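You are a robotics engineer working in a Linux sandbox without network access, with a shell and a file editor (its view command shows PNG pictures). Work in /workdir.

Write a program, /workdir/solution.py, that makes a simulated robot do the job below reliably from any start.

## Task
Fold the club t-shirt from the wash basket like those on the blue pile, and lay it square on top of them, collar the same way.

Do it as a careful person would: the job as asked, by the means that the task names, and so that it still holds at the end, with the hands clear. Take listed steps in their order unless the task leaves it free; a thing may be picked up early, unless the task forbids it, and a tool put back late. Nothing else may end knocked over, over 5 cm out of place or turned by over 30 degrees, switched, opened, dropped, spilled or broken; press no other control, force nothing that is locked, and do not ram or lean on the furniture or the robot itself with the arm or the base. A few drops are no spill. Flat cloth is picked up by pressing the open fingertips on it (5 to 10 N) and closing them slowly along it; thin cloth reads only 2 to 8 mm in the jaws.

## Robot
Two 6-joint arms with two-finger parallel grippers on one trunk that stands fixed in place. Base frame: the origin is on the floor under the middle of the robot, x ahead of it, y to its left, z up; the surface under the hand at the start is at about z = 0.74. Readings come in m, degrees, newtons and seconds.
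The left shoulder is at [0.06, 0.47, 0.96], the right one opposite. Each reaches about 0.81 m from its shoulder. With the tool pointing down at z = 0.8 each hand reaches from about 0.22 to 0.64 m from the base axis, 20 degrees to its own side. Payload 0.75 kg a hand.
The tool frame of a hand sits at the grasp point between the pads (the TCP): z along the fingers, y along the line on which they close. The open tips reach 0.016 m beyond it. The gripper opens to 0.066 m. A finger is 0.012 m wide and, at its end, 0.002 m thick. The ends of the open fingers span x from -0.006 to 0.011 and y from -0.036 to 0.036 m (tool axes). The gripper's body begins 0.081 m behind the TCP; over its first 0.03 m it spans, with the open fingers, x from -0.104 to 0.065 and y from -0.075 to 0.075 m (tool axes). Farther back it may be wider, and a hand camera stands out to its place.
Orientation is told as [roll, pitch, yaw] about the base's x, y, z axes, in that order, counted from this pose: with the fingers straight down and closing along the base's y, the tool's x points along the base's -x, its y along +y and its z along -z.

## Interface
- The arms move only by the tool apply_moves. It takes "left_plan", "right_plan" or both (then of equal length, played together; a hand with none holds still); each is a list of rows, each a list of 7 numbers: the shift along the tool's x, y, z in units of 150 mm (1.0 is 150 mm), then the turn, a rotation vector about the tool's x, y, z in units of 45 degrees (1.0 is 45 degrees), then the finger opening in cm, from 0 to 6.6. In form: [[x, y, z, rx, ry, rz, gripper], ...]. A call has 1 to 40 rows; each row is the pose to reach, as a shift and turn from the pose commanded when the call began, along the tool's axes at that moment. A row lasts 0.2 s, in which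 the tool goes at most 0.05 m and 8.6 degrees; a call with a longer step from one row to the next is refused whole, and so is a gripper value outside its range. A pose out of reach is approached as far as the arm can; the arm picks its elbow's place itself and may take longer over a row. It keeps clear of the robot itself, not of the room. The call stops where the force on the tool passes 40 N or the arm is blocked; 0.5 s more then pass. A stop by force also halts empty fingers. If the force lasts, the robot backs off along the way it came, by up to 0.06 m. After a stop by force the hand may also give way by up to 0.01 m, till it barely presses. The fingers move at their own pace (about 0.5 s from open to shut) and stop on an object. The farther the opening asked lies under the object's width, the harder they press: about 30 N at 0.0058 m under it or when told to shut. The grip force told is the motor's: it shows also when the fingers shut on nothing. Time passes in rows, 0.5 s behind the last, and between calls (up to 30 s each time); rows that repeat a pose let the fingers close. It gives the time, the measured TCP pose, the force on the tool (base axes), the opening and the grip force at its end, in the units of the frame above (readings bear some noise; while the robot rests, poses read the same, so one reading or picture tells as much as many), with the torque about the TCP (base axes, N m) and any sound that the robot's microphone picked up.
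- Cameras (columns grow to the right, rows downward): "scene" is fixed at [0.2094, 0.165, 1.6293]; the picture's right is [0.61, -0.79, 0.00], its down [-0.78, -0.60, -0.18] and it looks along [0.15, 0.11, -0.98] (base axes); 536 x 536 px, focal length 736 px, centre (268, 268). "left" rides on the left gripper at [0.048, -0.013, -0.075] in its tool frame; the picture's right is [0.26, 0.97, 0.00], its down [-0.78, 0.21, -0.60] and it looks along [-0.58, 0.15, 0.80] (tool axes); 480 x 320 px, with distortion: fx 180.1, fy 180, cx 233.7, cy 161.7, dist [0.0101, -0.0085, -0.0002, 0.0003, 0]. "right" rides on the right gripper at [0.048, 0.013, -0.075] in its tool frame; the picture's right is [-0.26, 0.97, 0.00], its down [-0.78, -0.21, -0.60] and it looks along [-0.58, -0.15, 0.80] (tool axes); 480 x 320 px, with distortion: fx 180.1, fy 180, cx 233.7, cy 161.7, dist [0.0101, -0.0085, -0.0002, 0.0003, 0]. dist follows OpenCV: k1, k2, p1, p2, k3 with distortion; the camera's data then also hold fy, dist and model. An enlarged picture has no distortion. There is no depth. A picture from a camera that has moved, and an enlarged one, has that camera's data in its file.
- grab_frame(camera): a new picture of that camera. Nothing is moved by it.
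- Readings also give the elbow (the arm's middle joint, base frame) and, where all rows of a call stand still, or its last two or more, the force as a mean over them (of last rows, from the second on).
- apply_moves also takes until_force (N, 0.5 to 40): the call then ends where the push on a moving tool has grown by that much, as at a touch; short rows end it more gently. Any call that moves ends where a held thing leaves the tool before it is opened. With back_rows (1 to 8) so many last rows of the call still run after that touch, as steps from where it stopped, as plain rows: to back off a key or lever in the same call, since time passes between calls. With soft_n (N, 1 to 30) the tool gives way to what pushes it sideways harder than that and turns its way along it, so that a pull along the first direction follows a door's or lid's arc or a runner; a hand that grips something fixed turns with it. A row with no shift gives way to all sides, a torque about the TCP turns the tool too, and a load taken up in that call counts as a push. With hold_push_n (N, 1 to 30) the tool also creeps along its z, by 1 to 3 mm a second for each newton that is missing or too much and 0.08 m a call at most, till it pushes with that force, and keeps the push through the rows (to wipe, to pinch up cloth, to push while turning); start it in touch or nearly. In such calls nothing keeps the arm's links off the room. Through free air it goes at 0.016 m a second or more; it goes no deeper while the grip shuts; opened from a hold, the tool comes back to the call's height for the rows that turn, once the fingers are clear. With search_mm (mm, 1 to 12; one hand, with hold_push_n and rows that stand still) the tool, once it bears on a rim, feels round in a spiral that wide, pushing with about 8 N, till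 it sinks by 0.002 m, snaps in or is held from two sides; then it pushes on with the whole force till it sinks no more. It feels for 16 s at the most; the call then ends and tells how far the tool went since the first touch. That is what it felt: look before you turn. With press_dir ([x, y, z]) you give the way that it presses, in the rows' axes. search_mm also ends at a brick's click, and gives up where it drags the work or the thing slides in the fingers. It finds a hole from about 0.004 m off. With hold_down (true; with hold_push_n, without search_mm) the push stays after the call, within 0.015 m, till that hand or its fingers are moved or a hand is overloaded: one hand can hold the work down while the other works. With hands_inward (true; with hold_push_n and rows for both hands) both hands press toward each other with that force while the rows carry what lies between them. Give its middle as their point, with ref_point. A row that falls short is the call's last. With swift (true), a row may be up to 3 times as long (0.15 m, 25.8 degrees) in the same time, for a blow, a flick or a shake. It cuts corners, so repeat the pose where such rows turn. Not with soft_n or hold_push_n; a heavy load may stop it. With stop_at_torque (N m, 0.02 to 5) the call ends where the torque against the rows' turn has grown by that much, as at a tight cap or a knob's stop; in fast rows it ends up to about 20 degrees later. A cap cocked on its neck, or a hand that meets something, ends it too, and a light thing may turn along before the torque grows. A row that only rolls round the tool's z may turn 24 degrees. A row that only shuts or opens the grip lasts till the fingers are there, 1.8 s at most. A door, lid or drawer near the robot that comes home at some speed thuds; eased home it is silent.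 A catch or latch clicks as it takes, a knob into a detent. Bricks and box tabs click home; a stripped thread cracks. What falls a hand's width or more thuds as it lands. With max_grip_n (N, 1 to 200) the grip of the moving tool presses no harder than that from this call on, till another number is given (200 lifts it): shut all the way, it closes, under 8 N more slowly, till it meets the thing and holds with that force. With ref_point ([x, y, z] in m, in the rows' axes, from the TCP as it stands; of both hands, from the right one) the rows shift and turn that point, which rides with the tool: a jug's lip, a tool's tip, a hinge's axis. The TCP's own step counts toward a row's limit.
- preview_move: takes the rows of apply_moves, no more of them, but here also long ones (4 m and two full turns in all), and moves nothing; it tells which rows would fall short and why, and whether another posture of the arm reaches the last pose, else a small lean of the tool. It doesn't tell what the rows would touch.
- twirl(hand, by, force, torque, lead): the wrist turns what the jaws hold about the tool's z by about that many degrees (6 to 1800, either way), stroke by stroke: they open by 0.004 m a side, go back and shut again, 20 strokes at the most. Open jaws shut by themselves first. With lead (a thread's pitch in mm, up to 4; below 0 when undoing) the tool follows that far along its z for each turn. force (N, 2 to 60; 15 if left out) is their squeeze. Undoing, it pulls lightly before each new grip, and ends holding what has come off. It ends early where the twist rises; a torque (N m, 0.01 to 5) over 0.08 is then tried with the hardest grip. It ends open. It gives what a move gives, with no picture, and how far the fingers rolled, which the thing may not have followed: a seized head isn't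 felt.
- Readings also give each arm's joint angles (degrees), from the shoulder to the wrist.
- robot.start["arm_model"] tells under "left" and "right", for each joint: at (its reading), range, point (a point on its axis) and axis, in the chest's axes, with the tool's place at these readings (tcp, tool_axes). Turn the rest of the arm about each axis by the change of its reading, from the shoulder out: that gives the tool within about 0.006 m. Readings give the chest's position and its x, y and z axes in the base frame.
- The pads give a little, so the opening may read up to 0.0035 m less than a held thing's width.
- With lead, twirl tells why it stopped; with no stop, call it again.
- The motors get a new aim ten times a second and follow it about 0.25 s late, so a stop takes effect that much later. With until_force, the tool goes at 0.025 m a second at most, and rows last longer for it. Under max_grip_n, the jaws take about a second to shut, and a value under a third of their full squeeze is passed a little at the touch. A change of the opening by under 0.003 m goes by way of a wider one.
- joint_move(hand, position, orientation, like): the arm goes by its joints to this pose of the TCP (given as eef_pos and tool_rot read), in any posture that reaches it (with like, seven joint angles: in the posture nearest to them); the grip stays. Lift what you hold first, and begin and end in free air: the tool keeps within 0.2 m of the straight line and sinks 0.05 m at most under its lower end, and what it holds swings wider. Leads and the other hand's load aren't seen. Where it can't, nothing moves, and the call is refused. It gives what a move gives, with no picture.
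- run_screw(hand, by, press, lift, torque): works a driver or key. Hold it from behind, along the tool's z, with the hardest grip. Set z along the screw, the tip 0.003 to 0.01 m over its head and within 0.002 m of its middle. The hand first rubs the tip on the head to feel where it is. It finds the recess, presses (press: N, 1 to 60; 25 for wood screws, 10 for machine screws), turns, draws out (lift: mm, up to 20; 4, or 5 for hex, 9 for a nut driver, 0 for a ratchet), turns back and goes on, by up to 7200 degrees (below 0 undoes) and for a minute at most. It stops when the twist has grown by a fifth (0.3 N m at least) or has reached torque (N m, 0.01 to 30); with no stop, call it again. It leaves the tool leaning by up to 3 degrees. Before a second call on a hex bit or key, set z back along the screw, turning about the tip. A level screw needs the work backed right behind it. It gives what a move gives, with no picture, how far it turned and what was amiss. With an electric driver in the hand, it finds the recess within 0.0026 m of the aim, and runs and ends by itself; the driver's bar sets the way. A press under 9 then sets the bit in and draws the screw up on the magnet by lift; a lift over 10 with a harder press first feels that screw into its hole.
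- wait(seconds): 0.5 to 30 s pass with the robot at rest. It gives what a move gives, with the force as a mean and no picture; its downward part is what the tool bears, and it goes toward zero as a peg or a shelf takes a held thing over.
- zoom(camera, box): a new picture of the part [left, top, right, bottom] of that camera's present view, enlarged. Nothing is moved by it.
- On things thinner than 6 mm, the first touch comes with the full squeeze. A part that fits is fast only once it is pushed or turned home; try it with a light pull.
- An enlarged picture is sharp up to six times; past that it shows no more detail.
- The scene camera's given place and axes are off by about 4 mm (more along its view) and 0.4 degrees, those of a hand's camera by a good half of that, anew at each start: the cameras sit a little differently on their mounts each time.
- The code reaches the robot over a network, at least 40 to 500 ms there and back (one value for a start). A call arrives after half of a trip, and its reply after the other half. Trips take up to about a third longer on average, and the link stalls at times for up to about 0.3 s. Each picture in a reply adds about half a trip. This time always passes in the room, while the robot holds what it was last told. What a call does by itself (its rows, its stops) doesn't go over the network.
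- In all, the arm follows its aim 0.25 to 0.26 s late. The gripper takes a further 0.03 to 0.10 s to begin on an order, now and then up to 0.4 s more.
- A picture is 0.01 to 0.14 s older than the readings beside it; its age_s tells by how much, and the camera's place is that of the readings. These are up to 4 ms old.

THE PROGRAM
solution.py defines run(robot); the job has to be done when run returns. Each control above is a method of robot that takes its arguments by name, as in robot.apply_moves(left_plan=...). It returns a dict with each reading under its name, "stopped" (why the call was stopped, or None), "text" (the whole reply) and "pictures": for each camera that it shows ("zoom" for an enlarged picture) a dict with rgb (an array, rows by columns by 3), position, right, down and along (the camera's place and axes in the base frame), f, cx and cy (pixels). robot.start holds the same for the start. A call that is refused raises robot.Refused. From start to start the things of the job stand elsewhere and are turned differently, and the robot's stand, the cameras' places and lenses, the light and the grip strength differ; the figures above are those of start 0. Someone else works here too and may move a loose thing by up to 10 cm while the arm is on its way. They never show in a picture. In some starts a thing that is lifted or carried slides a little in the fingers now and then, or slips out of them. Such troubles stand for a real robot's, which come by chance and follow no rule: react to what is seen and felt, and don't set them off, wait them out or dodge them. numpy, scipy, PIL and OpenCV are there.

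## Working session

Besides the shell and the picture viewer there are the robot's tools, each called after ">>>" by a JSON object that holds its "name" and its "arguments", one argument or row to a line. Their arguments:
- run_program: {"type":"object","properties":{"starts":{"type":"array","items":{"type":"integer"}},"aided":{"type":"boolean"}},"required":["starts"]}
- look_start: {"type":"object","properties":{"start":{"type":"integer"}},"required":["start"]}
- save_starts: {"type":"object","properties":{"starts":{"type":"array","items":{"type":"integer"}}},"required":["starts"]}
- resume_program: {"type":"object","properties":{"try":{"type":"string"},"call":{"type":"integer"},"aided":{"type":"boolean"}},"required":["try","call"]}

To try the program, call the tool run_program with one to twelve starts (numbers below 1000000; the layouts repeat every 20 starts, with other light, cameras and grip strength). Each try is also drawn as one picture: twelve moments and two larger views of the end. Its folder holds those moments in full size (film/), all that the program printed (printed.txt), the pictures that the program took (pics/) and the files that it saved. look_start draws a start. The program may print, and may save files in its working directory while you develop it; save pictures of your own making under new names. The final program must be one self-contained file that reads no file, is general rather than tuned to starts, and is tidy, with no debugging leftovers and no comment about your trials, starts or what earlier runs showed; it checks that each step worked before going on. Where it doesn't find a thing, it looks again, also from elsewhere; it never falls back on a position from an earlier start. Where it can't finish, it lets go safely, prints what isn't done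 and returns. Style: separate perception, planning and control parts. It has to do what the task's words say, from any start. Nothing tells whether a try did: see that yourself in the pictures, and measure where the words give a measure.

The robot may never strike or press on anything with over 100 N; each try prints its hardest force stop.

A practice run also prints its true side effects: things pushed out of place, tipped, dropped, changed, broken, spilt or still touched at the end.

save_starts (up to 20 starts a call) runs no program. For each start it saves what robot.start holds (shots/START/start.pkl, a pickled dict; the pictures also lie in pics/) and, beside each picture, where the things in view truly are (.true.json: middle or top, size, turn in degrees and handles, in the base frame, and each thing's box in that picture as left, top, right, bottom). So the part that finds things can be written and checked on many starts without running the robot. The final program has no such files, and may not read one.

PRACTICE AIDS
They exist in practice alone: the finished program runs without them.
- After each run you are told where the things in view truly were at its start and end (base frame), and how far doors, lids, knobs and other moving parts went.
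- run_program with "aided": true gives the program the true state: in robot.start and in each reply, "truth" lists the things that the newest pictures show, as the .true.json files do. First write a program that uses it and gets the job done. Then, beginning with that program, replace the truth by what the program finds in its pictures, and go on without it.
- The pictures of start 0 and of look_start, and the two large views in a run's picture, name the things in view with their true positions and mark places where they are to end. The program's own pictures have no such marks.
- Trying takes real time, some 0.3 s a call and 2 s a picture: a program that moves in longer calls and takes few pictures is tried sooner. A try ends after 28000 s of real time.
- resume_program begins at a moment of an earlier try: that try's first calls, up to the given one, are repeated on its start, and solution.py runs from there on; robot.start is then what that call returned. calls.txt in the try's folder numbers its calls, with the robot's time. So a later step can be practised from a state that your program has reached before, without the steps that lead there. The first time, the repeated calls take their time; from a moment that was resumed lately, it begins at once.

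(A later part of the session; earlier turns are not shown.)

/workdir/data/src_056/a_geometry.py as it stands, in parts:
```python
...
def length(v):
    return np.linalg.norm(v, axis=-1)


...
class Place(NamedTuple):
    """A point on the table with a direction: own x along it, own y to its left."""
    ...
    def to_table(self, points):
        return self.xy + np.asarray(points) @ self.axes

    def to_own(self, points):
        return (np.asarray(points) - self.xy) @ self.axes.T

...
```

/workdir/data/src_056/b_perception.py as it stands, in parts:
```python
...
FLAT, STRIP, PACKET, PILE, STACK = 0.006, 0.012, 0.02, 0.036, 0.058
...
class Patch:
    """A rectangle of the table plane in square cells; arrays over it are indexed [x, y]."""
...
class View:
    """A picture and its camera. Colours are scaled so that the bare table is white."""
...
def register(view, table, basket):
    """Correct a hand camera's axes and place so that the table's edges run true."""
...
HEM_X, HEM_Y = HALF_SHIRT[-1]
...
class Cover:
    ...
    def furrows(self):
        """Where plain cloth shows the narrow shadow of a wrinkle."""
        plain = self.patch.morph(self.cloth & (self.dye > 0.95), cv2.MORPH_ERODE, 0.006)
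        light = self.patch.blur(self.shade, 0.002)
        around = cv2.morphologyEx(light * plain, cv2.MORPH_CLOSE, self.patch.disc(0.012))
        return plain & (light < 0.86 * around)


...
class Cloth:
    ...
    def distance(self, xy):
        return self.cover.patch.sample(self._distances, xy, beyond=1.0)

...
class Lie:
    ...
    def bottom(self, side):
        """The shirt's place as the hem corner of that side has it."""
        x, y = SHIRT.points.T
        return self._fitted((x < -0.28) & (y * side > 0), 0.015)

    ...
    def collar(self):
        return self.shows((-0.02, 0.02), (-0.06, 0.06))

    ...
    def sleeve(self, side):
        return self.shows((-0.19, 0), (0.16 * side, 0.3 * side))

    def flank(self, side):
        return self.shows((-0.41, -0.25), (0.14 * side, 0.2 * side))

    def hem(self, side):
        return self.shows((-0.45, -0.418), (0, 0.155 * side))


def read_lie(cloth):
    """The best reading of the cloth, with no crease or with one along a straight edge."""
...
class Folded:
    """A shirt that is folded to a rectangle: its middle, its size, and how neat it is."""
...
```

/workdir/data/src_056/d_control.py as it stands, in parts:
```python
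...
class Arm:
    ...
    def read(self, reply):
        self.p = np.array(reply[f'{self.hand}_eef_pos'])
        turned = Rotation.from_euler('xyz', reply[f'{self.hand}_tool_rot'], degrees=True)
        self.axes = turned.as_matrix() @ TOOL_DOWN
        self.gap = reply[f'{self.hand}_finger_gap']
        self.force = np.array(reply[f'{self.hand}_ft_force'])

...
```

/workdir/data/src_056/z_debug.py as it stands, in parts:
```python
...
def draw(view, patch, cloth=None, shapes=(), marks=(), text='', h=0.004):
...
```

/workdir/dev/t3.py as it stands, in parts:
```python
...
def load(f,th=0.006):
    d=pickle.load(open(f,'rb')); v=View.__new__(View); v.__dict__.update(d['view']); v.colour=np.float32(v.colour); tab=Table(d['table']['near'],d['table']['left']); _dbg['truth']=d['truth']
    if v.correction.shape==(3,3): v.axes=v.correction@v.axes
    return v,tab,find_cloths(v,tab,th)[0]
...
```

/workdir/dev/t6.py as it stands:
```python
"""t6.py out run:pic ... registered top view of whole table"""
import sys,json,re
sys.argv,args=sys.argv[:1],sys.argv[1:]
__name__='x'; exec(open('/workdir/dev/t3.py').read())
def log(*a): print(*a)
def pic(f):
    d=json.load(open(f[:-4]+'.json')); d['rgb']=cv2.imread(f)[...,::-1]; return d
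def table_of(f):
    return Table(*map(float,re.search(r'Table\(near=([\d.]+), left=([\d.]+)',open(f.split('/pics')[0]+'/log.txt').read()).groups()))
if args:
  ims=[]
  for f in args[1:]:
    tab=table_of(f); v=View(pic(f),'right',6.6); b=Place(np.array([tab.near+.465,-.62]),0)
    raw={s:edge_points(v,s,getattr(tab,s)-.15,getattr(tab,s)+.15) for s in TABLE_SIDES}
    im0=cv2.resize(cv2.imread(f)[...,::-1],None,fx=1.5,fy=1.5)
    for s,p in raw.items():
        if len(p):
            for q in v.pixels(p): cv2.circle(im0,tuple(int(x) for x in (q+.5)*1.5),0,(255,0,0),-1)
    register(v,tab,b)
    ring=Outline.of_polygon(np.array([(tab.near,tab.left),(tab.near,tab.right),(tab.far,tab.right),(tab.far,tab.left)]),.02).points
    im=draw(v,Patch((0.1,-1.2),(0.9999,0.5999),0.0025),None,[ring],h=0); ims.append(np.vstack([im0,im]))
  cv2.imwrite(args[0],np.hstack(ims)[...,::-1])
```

View /tmp/a.png

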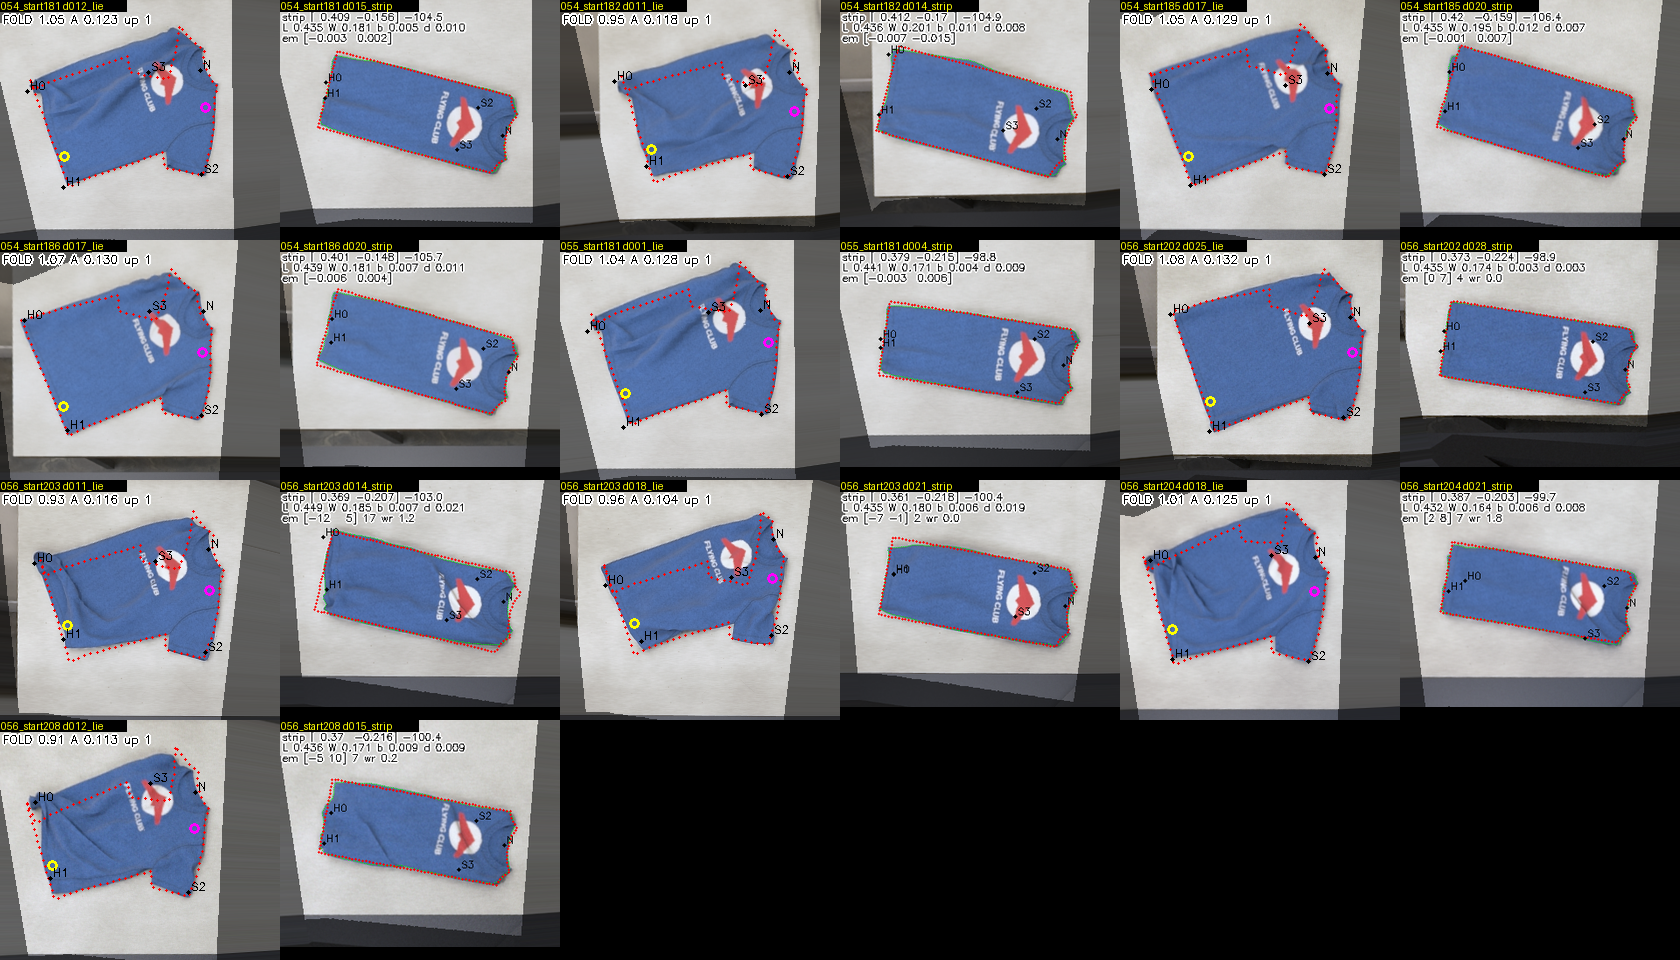

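View /tmp/b.png

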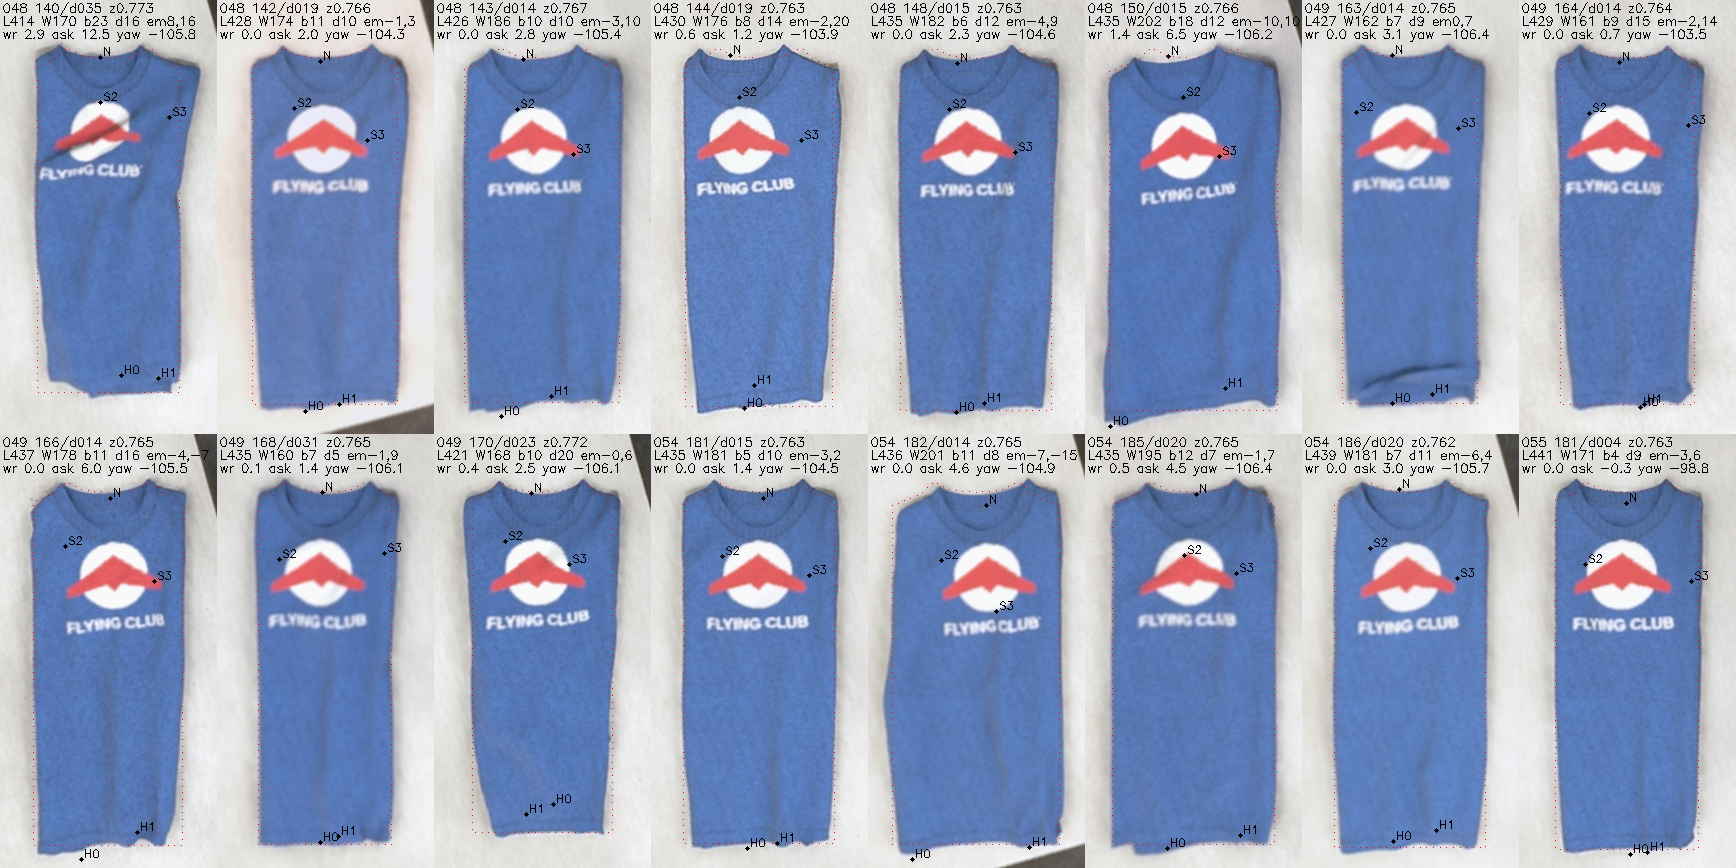

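```bash
cd /workdir && cat > dev/t8.py <<'E'
import sys
sys.argv,args=sys.argv[:1],sys.argv[1:]
__name__='x'; exec(open('/workdir/dev/t3.py').read())
for d in sorted(sum((glob.glob(f'runs/{r}_*') for r in args),[])):
    L=sorted(glob.glob(d+'/d*_*.pkl'))
    for a,b in zip(L,L[1:]):
        if a.endswith('lie.pkl') and b.endswith('strip.pkl'):
            v,tab,c=load(a); l=read_lie(c); f=c.cover.patch.xy[c.cover.furrows()]; f=f[c.distance(f)<1e-4] if len(f) else f
            s=Folded(load(b,STRIP)[2],-103)
            t,bo=l.top,l.bottom(-1); dd=t.to_own(bo.to_table([HEM_X,-HEM_Y]))-[HEM_X,-HEM_Y]
            corner=bo.to_table([HEM_X,-HEM_Y]); cd=length(c.edge.points-corner).min()
            print(a[5:-8],f'sc {l.score:.2f} A {c.area:.3f} fur {len(f)*.04:4.1f} he {l.hem(-1):.2f}/{l.hem(1):.2f} fl {l.flank(-1):.2f} sl {l.sleeve(-1):.2f} co {l.collar():.2f} d {(dd*1000).round()} dyaw {bo.yaw-t.yaw:.0f} cd {cd*1000:.0f} => W{s.wide*1000:.0f} b{s.bulge*1000:.0f} d{s.dent*1000:.0f} ey{s.emblem.xy[1]*1000:.0f} ask {s.emblem.yaw:.0f} wr {s.wrinkled*1e4:.1f}')
E
python3 -W ignore dev/t8.py 048 049 054 055 056; for s in 202 204 208; do grep -A22 "LIE FOLD" runs/056_start$s/log.txt | cut -c1-110 | grep -E "gap [0-9]\.|shift"; echo; done
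```

```text
048_start140/d032 sc 0.85 A 0.117 fur 33.1 he 0.60/0.37 fl 0.89 sl 0.84 co 0.58 d [22. 11.] dyaw 1 cd 17 => W170 b23 d16 ey16 ask 13 wr 2.9
048_start142/d016 sc 0.90 A 0.115 fur 10.4 he 0.65/0.57 fl 0.86 sl 0.91 co 0.66 d [-1. 44.] dyaw -13 cd 6 => W174 b11 d10 ey3 ask 2 wr 0.0
048_start143/d011 sc 1.03 A 0.121 fur 11.8 he 0.90/0.92 fl 0.85 sl 0.93 co 0.85 d [-2. 27.] dyaw -5 cd 13 => W186 b10 d10 ey10 ask 3 wr 0.0
048_start144/d016 sc 1.07 A 0.115 fur 13.5 he 0.95/0.93 fl 0.97 sl 0.94 co 0.87 d [ 3. 17.] dyaw -1 cd 8 => W176 b8 d14 ey20 ask 1 wr 0.6
048_start148/d012 sc 1.01 A 0.117 fur  6.2 he 0.89/0.85 fl 0.82 sl 0.88 co 0.83 d [-9. 42.] dyaw -8 cd 13 => W182 b6 d12 ey9 ask 2 wr 0.0
048_start150/d012 sc 1.03 A 0.122 fur  5.2 he 0.93/0.85 fl 0.89 sl 0.89 co 0.91 d [-1. 25.] dyaw -2 cd 14 => W202 b18 d12 ey10 ask 7 wr 1.4
049_start163/d011 sc 0.96 A 0.118 fur 12.9 he 0.94/0.29 fl 0.92 sl 0.94 co 0.83 d [ 4. 13.] dyaw -2 cd 15 => W162 b7 d9 ey7 ask 3 wr 0.0
049_start164/d011 sc 1.05 A 0.118 fur  7.6 he 0.97/0.93 fl 0.96 sl 0.93 co 0.83 d [-3. 26.] dyaw -4 cd 9 => W161 b9 d15 ey14 ask 1 wr 0.0
049_start166/d011 sc 0.99 A 0.121 fur 16.3 he 0.93/0.60 fl 0.93 sl 0.91 co 0.81 d [-7. 35.] dyaw -7 cd 11 => W178 b11 d16 ey-7 ask 6 wr 0.0
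049_start168/d028 sc 1.09 A 0.128 fur  2.7 he 0.99/0.96 fl 0.97 sl 0.96 co 0.95 d [-2. 10.] dyaw -2 cd 4 => W160 b7 d5 ey9 ask 1 wr 0.1
049_start170/d020 sc 0.99 A 0.123 fur  3.7 he 0.84/0.87 fl 0.83 sl 0.90 co 0.74 d [ 1. 34.] dyaw -6 cd 9 => W168 b10 d20 ey6 ask 2 wr 0.4
054_start181/d012 sc 1.05 A 0.123 fur 23.7 he 0.96/0.74 fl 0.98 sl 0.92 co 0.95 d [-8. 20.] dyaw -3 cd 7 => W181 b5 d10 ey2 ask 1 wr 0.0
054_start182/d011 sc 0.95 A 0.118 fur  9.8 he 0.91/0.57 fl 0.84 sl 0.85 co 0.71 d [-7. 48.] dyaw -7 cd 12 => W201 b11 d8 ey-15 ask 5 wr 0.0
054_start185/d017 sc 1.05 A 0.129 fur  7.1 he 0.96/0.88 fl 0.99 sl 0.95 co 0.92 d [-3. 13.] dyaw 0 cd 8 => W195 b12 d7 ey7 ask 4 wr 0.5
054_start186/d017 sc 1.07 A 0.130 fur 10.6 he 0.99/0.96 fl 0.99 sl 0.93 co 0.93 d [-2. -1.] dyaw 0 cd 7 => W181 b7 d11 ey4 ask 3 wr 0.0
055_start181/d001 sc 1.04 A 0.128 fur 23.7 he 0.86/0.73 fl 0.98 sl 0.92 co 0.93 d [-14.  16.] dyaw -3 cd 6 => W171 b4 d9 ey6 ask -0 wr 0.0
056_start202/d025 sc 1.08 A 0.132 fur  4.9 he 0.96/0.97 fl 0.97 sl 0.96 co 0.96 d [-4.  1.] dyaw 1 cd 4 => W174 b3 d3 ey7 ask 4 wr 0.0
056_start203/d011 sc 0.93 A 0.116 fur 27.1 he 0.76/0.75 fl 0.59 sl 0.87 co 0.83 d [-0. 39.] dyaw -4 cd 24 => W185 b7 d21 ey5 ask 17 wr 1.2
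056_start203/d018 sc 0.96 A 0.104 fur  8.9 he 0.76/0.79 fl 0.82 sl 0.82 co 0.94 d [19. -7.] dyaw 9 cd 12 => W180 b6 d19 ey-1 ask 2 wr 0.0
056_start204/d018 sc 1.01 A 0.125 fur 32.3 he 0.93/0.72 fl 0.88 sl 0.89 co 0.86 d [-5. 19.] dyaw -5 cd 11 => W164 b7 d8 ey8 ask 7 wr 1.8
056_start208/d012 sc 0.91 A 0.113 fur 29.1 he 0.88/0.46 fl 0.93 sl 0.88 co 0.82 d [-8. 41.] dyaw -10 cd 11 => W171 b9 d9 ey10 ask 7 wr 0.2
shift right [-0.    0.01] 0.01
shift left [-0.002  0.014] 0.002
  274.2 r [ 0.488 -0.393  0.754] e[0 1 4] F[-2 -1  7] tilt 0 gap 3.0 q[ 10  35  99   0  45 -99] t30
  274.2 l [ 0.369 -0.035  0.757] e[-4  1  1] F[0 0 4] tilt 6 gap 4.1 q[ 58  60  50   1  65 -14] t30
  277.5 l [0.305 0.004 1.12 ] e[ 3 -1 -2] F[-1  2 -2] tilt 16 gap 4.1 q[ 58  38  22  10 109 -37] t16
  277.5 r [ 0.238 -0.38   1.135] e[ 1 -2 -6] F[ 0  1 -2] tilt 15 gap 3.0 q[ 13 -33 108  14 100 -65] t16
  283.4 l [0.33  0.    0.772] e[  0   4 -10] F[ 1 -3  0] tilt 18 gap 3.7 q[ 59  43  86   4  36 -46] t29
  283.4 r [ 0.262 -0.384  0.775] e[ 3 -2  4] F[0 0 1] tilt 9 gap 3.0 q[ 17   5 153  23  16 -87] t29

shift right [-0.018 -0.002] 0.02
shift left [-0.006 -0.012] 0.007
  259.8 r [ 0.471 -0.307  0.757] e[-2 -2  0] F[-2 -1  5] tilt 0 gap 3.8 q[ 21  37  98   0  47 -84] t34
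  259.8 l [0.392 0.031 0.759] e[-1  2  0] F[-2  4  5] tilt 0 gap 3.2 q[ 53  54  60   0  66 -22] t34
  263.4 l [0.305 0.004 1.12 ] e[ 4  1 -5] F[-2  2 -3] tilt 16 gap 3.2 q[ 58  35  28  10 106 -37] t20
  263.4 r [ 0.242 -0.353  1.135] e[ 4  0 -5] F[ 0  0 -2] tilt 15 gap 3.8 q[ 20 -30 106  13  98 -57] t20
  269.4 l [0.33  0.    0.772] e[ 5  3 -7] F[ 3 -3  2] tilt 18 gap 3.2 q[ 59  43  85   4  35 -46] t37
  269.4 r [ 0.267 -0.358  0.775] e[ 4 -1  3] F[1 0 1] tilt 9 gap 3.8 q[ 24   6 150  18  16 -75] t37

shift right [0.002 0.008] 0.001
shift left [-0.004  0.004] 0.014
  154.9 r [ 0.502 -0.299  0.752] e[ 1 -2  6] F[-1 -2 10] tilt 0 gap 3.5 q[ 21  41  88   0  51 -84] t34
  154.9 l [0.406 0.052 0.759] e[-2 -1 -1] F[-1  0  6] tilt 0 gap 3.5 q[ 51  53  64   0  64 -25] t34
  158.2 l [0.305 0.004 1.12 ] e[ 3  0 -9] F[-2  3 -2] tilt 16 gap 3.2 q[ 58  35  28  10 106 -37] t16
  158.2 r [ 0.24  -0.367  1.135] e[ 4 -3 -3] F[ 0  1 -2] tilt 15 gap 3.5 q[ 15 -31 106  14 100 -62] t16
  164.2 l [0.33  0.    0.772] e[  0   7 -13] F[ 2 -3  1] tilt 18 gap 3.2 q[ 59  43  86   4  35 -45] t30
  164.2 r [ 0.264 -0.372  0.775] e[ 4 -2  6] F[0 0 1] tilt 9 gap 3.5 q[ 20   5 152  21  17 -82] t30
```

```bash
cd /workdir && for s in 202 203 204 208; do echo == $s; grep -E "box" runs/056_start$s/log.txt | tail -3 | sed 's/.*TRUE//' ; sed -n '/STEP stack/,$p' runs/056_start$s/log.txt | grep -E " r \[" | head -9 | cut -c1-120; done; cat > /tmp/v.py <<'E'
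import sys; sys.argv=['x']
exec(open('/workdir/dev/t6.py').read())
ims=[]
for s in (202,203,204,208):
    f=sorted(glob.glob(f'runs/056_start{s}/pics/*_right.png'))[-1]; tab=table_of(f); v=register(View(pic(f),'right',6.6),tab,Place(np.zeros(2),0))
    ims.append(draw(v,Patch((0.24,tab.left-1.15),(0.84,tab.left-.8001),.001),h=.025))
cv2.imwrite('/tmp/a.png',np.hstack(ims)[...,::-1])
E
python3 -W ignore /tmp/v.py
```

```text
== 202
 [[0.437, -0.063, 0.742], [0.371, -0.049, 0.742], [0.447, -0.072, 0.747], [0.362, -0.086, 0.741]] neck [0.386, -0.14, 0.742] top 0.785 box [[0.495, -0.141], [0.498, 0.051], [0.331, 0.076], [0.294, -0.116]]
 [[0.37, -0.466, 0.743], [0.367, -0.533, 0.743], [0.375, -0.454, 0.748], [0.406, -0.533, 0.741]] neck [0.453, -0.501, 0.742] top 0.781 box [[0.25, -0.595], [0.446, -0.596], [0.431, -0.393], [0.241, -0.429]]
 [[0.7, -0.825, 0.743], [0.713, -0.893, 0.744], [0.702, -0.813, 0.747], [0.75, -0.883, 0.741]] neck [0.789, -0.841, 0.742] top 0.779 box [[0.612, -0.979], [0.803, -0.936], [0.743, -0.741], [0.565, -0.82]]
  369.9 r [ 0.282 -0.603  1.466] e[-3  1 -2] F[-1  0  1] tilt 65 gap 65.5 q[-32 -15  33   2  97 162] t1
  373.7 r [ 0.302 -0.478  0.876] e[-2 -4  6] F[0 0 2] tilt 0 gap 65.5 q[ -3 -11 138   0  52  18] t2
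  374.8 r [ 0.302 -0.478  0.806] e[-2 -1  4] F[0 0 0] tilt 0 gap 65.5 q[ -2   2 144   0  34  18] t1
  375.9 r [ 0.304 -0.477  0.781] e[-2 -1  3] F[0 0 0] tilt 0 gap 65.5 q[ -2   8 144   0  28  18] t2
  377.0 r [ 0.304 -0.477  0.766] e[-1 -1  5] F[-2 -1  7] tilt 0 gap 65.5 q[ -2  11 144   0  25  18] t8
  382.5 r [ 0.625 -0.856  0.766] e[14 11 10] F[-3  3 11] tilt 36 gap 65.9 q[-36  63  49  18  34 -28] t34
  383.9 r [ 0.61  -0.868  0.876] e[ -4   6 -32] F[ 0  0 -1] tilt 36 gap 65.5 q[-39  54  50  16  45 -27] t9
  386.8 r [ 0.284 -0.6    1.466] e[ 7 -5  1] F[-1 -1 -3] tilt 65 gap 65.5 q[-31 -10  26   1 100 162] t3
  389.3 r [ 0.109 -0.275  1.459] e[-1  2  0] F[ 1  0 -2] tilt 61 gap 65.5 q[ 82 -17  29  -6 108 143] t2
== 203
 [[0.459, 0.039, 0.745], [0.434, 0.033, 0.744], [0.464, -0.067, 0.746], [0.408, -0.054, 0.741]] neck [0.411, -0.148, 0.742] top 0.797 box [[0.524, -0.126], [0.517, 0.047], [0.34, 0.077], [0.321, -0.121]]
 [[0.274, -0.429, 0.744], [0.281, -0.458, 0.744], [0.386, -0.428, 0.746], [0.377, -0.483, 0.741]] neck [0.474, -0.474, 0.742] top 0.81 box [[0.247, -0.559], [0.454, -0.566], [0.44, -0.365], [0.25, -0.392]]
 [[0.527, -0.767, 0.744], [0.533, -0.796, 0.744], [0.644, -0.774, 0.746], [0.63, -0.828, 0.741]] neck [0.729, -0.827, 0.742] top 0.81 box [[0.704, -0.919], [0.698, -0.714], [0.505, -0.73], [0.497, -0.896]]
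  328.4 r [ 0.291 -0.587  1.466] e[ 2 -1 -2] F[ 0  0 -3] tilt 65 gap 65.4 q[-28 -13  30   1  99 162] t2
  332.8 r [ 0.311 -0.464  0.876] e[3 3 5] F[0 0 0] tilt 0 gap 65.4 q[  2  -8 136   0  52   3] t2
  334.0 r [ 0.311 -0.464  0.806] e[1 2 3] F[0 0 0] tilt 0 gap 65.4 q[  2   4 141   0  35   2] t1
  335.1 r [ 0.31  -0.466  0.782] e[1 1 2] F[0 0 2] tilt 0 gap 65.4 q[  1   9 142   0  29   1] t6
  336.1 r [ 0.31  -0.464  0.771] e[ 1 -1  3] F[-2 -1  8] tilt 0 gap 65.4 q[  1  11 142   0  26   1] t7
  341.3 r [ 0.576 -0.83   0.772] e[ 1  7 -7] F[-2  4  4] tilt 18 gap 65.7 q[-38  62  45  13  60 -45] t43
  342.8 r [ 0.576 -0.838  0.882] e[  0   6 -28] F[ 0 -1 -1] tilt 18 gap 65.4 q[-39  61  30  12  78 -42] t10
  346.0 r [ 0.288 -0.592  1.466] e[ 8 -2 -5] F[-1  0 -2] tilt 65 gap 65.4 q[-27 -14  33   0  96 163] t3
  348.8 r [ 0.109 -0.275  1.459] e[1 4 1] F[ 1  0 -2] tilt 61 gap 65.4 q[ 76 -16  28   0 109 142] t1
== 204
 [[0.409, -0.03, 0.762], [0.366, -0.019, 0.746], [0.491, -0.075, 0.747], [0.367, -0.052, 0.741]] neck [0.457, -0.136, 0.742] top 0.789 box [[0.359, -0.132], [0.527, -0.133], [0.514, 0.059], [0.349, 0.071]]
 [[0.352, -0.546, 0.761], [0.331, -0.594, 0.746], [0.405, -0.469, 0.747], [0.371, -0.589, 0.741]] neck [0.461, -0.508, 0.742] top 0.795 box [[0.448, -0.604], [0.466, -0.438], [0.275, -0.429], [0.24, -0.582]]
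 [[0.626, -0.809, 0.76], [0.611, -0.859, 0.746], [0.669, -0.725, 0.747], [0.651, -0.849, 0.741]] neck [0.73, -0.756, 0.742] top 0.795 box [[0.521, -0.859], [0.729, -0.853], [0.724, -0.686], [0.533, -0.702]]
  361.9 r [ 0.301 -0.566  1.466] e[5 3 1] F[0 0 2] tilt 65 gap 65.8 q[-19 -12  29  -2  99 163] t1
  366.2 r [ 0.32  -0.479  0.876] e[0 3 4] F[0 0 1] tilt 0 gap 65.8 q[ -1  -7 135   0  52   2] t2
  367.4 r [ 0.32  -0.479  0.806] e[0 2 4] F[0 0 0] tilt 0 gap 65.8 q[ -2   5 139   0  36   1] t1
  368.5 r [ 0.32  -0.482  0.781] e[1 3 3] F[0 0 1] tilt 0 gap 65.8 q[ -2  10 140   0  30   1] t2
  369.7 r [ 0.319 -0.482  0.762] e[4 4 5] F[ 0  2 12] tilt 0 gap 65.5 q[ -2  14 140   0  26   1] t7
  370.7 r [ 0.319 -0.482  0.764] e[4 4 3] F[ 1  2 10] tilt 0 gap 65.5 q[ -2  14 140   0  26   1] t7
  375.1 r [ 0.585 -0.752  0.765] e[ 6 13  5] F[-3  4  9] tilt 4 gap 65.3 q[-28  62  43   2  71 -30] t30
  376.7 r [ 0.582 -0.761  0.875] e[ -3   9 -27] F[ 0  1 -1] tilt 4 gap 65.8 q[-29  60  32   2  88 -31] t10
  380.1 r [ 0.301 -0.565  1.466] e[ 4  1 -2] F[1 1 3] tilt 65 gap 65.8 q[-21 -12  30   0  99 163] t3
== 208
 [[0.427, -0.032, 0.741], [0.349, 0.007, 0.751], [0.465, -0.048, 0.753], [0.36, -0.019, 0.742]] neck [0.421, -0.118, 0.742] top 0.782 box [[0.503, -0.117], [0.518, 0.073], [0.346, 0.105], [0.327, -0.093]]
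 [[0.372, -0.388, 0.741], [0.34, -0.471, 0.75], [0.383, -0.348, 0.752], [0.368, -0.456, 0.742]] neck [0.458, -0.381, 0.742] top 0.781 box [[0.244, -0.48], [0.444, -0.479], [0.446, -0.3], [0.254, -0.31]]
 [[0.645, -0.625, 0.741], [0.616, -0.709, 0.75], [0.655, -0.585, 0.752], [0.643, -0.693, 0.742]] neck [0.73, -0.614, 0.742] top 0.78 box [[0.518, -0.719], [0.72, -0.714], [0.715, -0.534], [0.524, -0.551]]
  261.5 r [ 0.317 -0.505  1.466] e[5 1 4] F[0 0 0] tilt 65 gap 65.9 q[ -9  -8  21   2 103 162] t1
  265.5 r [ 0.3   -0.37   0.876] e[ 1 -2  6] F[0 0 1] tilt 0 gap 65.9 q[ 22  -7 135   0  52  21] t2
  266.6 r [ 0.3   -0.37   0.806] e[ 2 -1  7] F[1 1 0] tilt 0 gap 65.9 q[ 22   5 139   0  36  21] t1
  267.7 r [ 0.297 -0.369  0.778] e[4 0 6] F[0 0 0] tilt 0 gap 65.9 q[ 22  10 140   0  30  21] t2
  268.8 r [ 0.296 -0.37   0.764] e[5 0 6] F[1 0 4] tilt 0 gap 65.9 q[ 22  13 141   0  26  21] t5
  269.6 r [ 0.296 -0.37   0.761] e[4 0 7] F[ 1 -1  5] tilt 0 gap 65.9 q[ 22  14 141   0  26  20] t6
  274.2 r [ 0.574 -0.61   0.761] e[ 5 14  5] F[-3  2  7] tilt 0 gap 65.9 q[-14  50  67   1  63 -16] t30
  275.6 r [ 0.573 -0.624  0.871] e[ -2   7 -19] F[ 0  0 -1] tilt 0 gap 65.9 q[-16  45  61   0  77 -18] t9
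  278.6 r [ 0.317 -0.504  1.466] e[ 9 -4 -1] F[-1  0 -2] tilt 65 gap 65.9 q[-10 -10  25   2 101 162] t2
register [-2.8  3.3 -0.2] {'near': (165, -0.0, 0.001), 'far': (180, -0.001, 0.002), 'right': (103, -0.0, 0.0)} [ 0.002 -0.    -0.003]
register [-1.9 -2.7 -1.2] {'near': (151, -0.0, 0.001), 'far': (87, 0.0, 0.001), 'right': (92, 0.0, 0.001)} [-0.004 -0.001  0.006]
register [ 4.3 -3.1  1.5] {'near': (160, 0.0, 0.0), 'far': (117, 0.0, 0.001)} [ 0.001  0.    -0.002]
register [-0.4 -0.1 -0.1] {'near': (138, 0.0, 0.001), 'left': (36, 0.001, 0.001), 'far': (191, -0.0, 0.001), 'right': (117, -0.0, 0.001)} [-0.002  0.     0.001]
```

View /tmp/a.png

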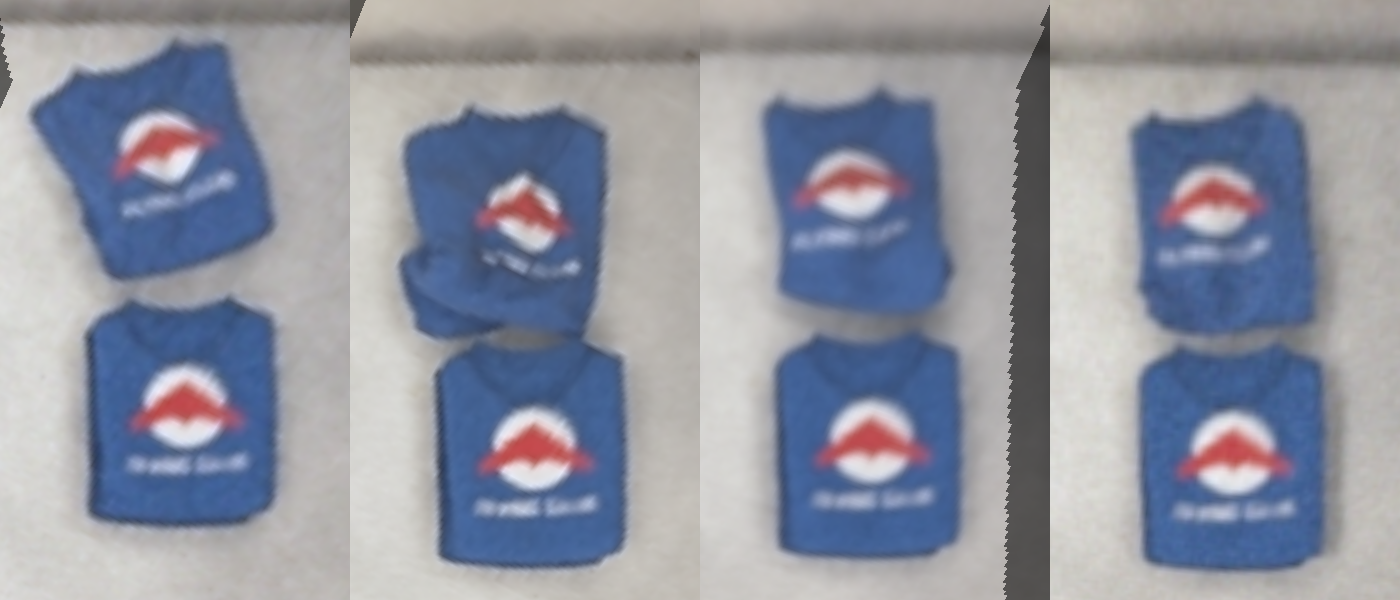

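```bash
cd /workdir && wc -l src/*.py && cat src/a_geometry.py
```

```text
   93 src/a_geometry.py
  650 src/b_perception.py
  403 src/c_planning.py
  205 src/d_control.py
  325 src/e_job.py
  102 src/z_debug.py
 1778 total
"""Fold the t-shirt from the wash basket and lay it on the pile.

The basket is slid aside and the shirt is drawn out, spread face up, folded in
thirds and in half with both hands, and dragged onto the pile; the basket goes
back to its place. The file has five parts: geometry, perception, planning,
control and the job itself.
"""
from typing import NamedTuple

import cv2
import numpy as np
from scipy import ndimage
from scipy.optimize import least_squares
from scipy.spatial import cKDTree
from scipy.spatial.transform import Rotation

# =============================================================================
# Geometry (metres and degrees; heights count from the table top)
# =============================================================================

TABLE_Z = 0.74
UP = np.array([0.0, 0.0, 1.0])
TOOL_DOWN = np.diag([-1.0, 1.0, -1.0])


class Setback(Exception):
    """A step did not work out; the job looks again and carries on from there."""


def length(v):
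    return np.linalg.norm(v, axis=-1)


def unit(v):
    v = np.asarray(v, float)
    return v / np.maximum(length(v), 1e-9)[..., None]


def heading(degrees):
    return np.array([np.cos(np.radians(degrees)), np.sin(np.radians(degrees))])


def bearing(v):
    return float(np.degrees(np.arctan2(v[1], v[0])))


def wrap(degrees, period=360):
    return (degrees + period / 2) % period - period / 2


def at(xy, height):
    return np.array([xy[0], xy[1], TABLE_Z + height])


def turn(axis, degrees):
    return cv2.Rodrigues(unit(axis) * np.radians(degrees))[0]


def pointing(yaw, tilt=0.0):
    """Tool axes with the fingers leaning toward `yaw` and closing square to it."""
    return turn(UP, yaw) @ turn([0, -1, 0], tilt) @ TOOL_DOWN


def depth_in(corners, points):
    """How far inside the polygon each point lies; negative outside it."""
    ring = np.float32(corners)
    return np.array([cv2.pointPolygonTest(ring, tuple(p), True) for p in np.atleast_2d(points).tolist()])


def angle_between(a, b):
    return np.degrees(np.arccos(np.clip((np.sum(a * b) - 1) / 2, -1, 1)))


class Place(NamedTuple):
    """A point on the table with a direction: own x along it, own y to its left."""
    xy: np.ndarray
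    yaw: float

    @property
    def axes(self):
        return np.array([heading(self.yaw), heading(self.yaw + 90)])

    def to_table(self, points):
        return self.xy + np.asarray(points) @ self.axes

    def to_own(self, points):
        return (np.asarray(points) - self.xy) @ self.axes.T

    def mirror(self, points):
        return self.to_table(self.to_own(points) * [1, -1])

    def shifted(self, x, y=0.0):
        return Place(self.to_table([x, y]), self.yaw)
```

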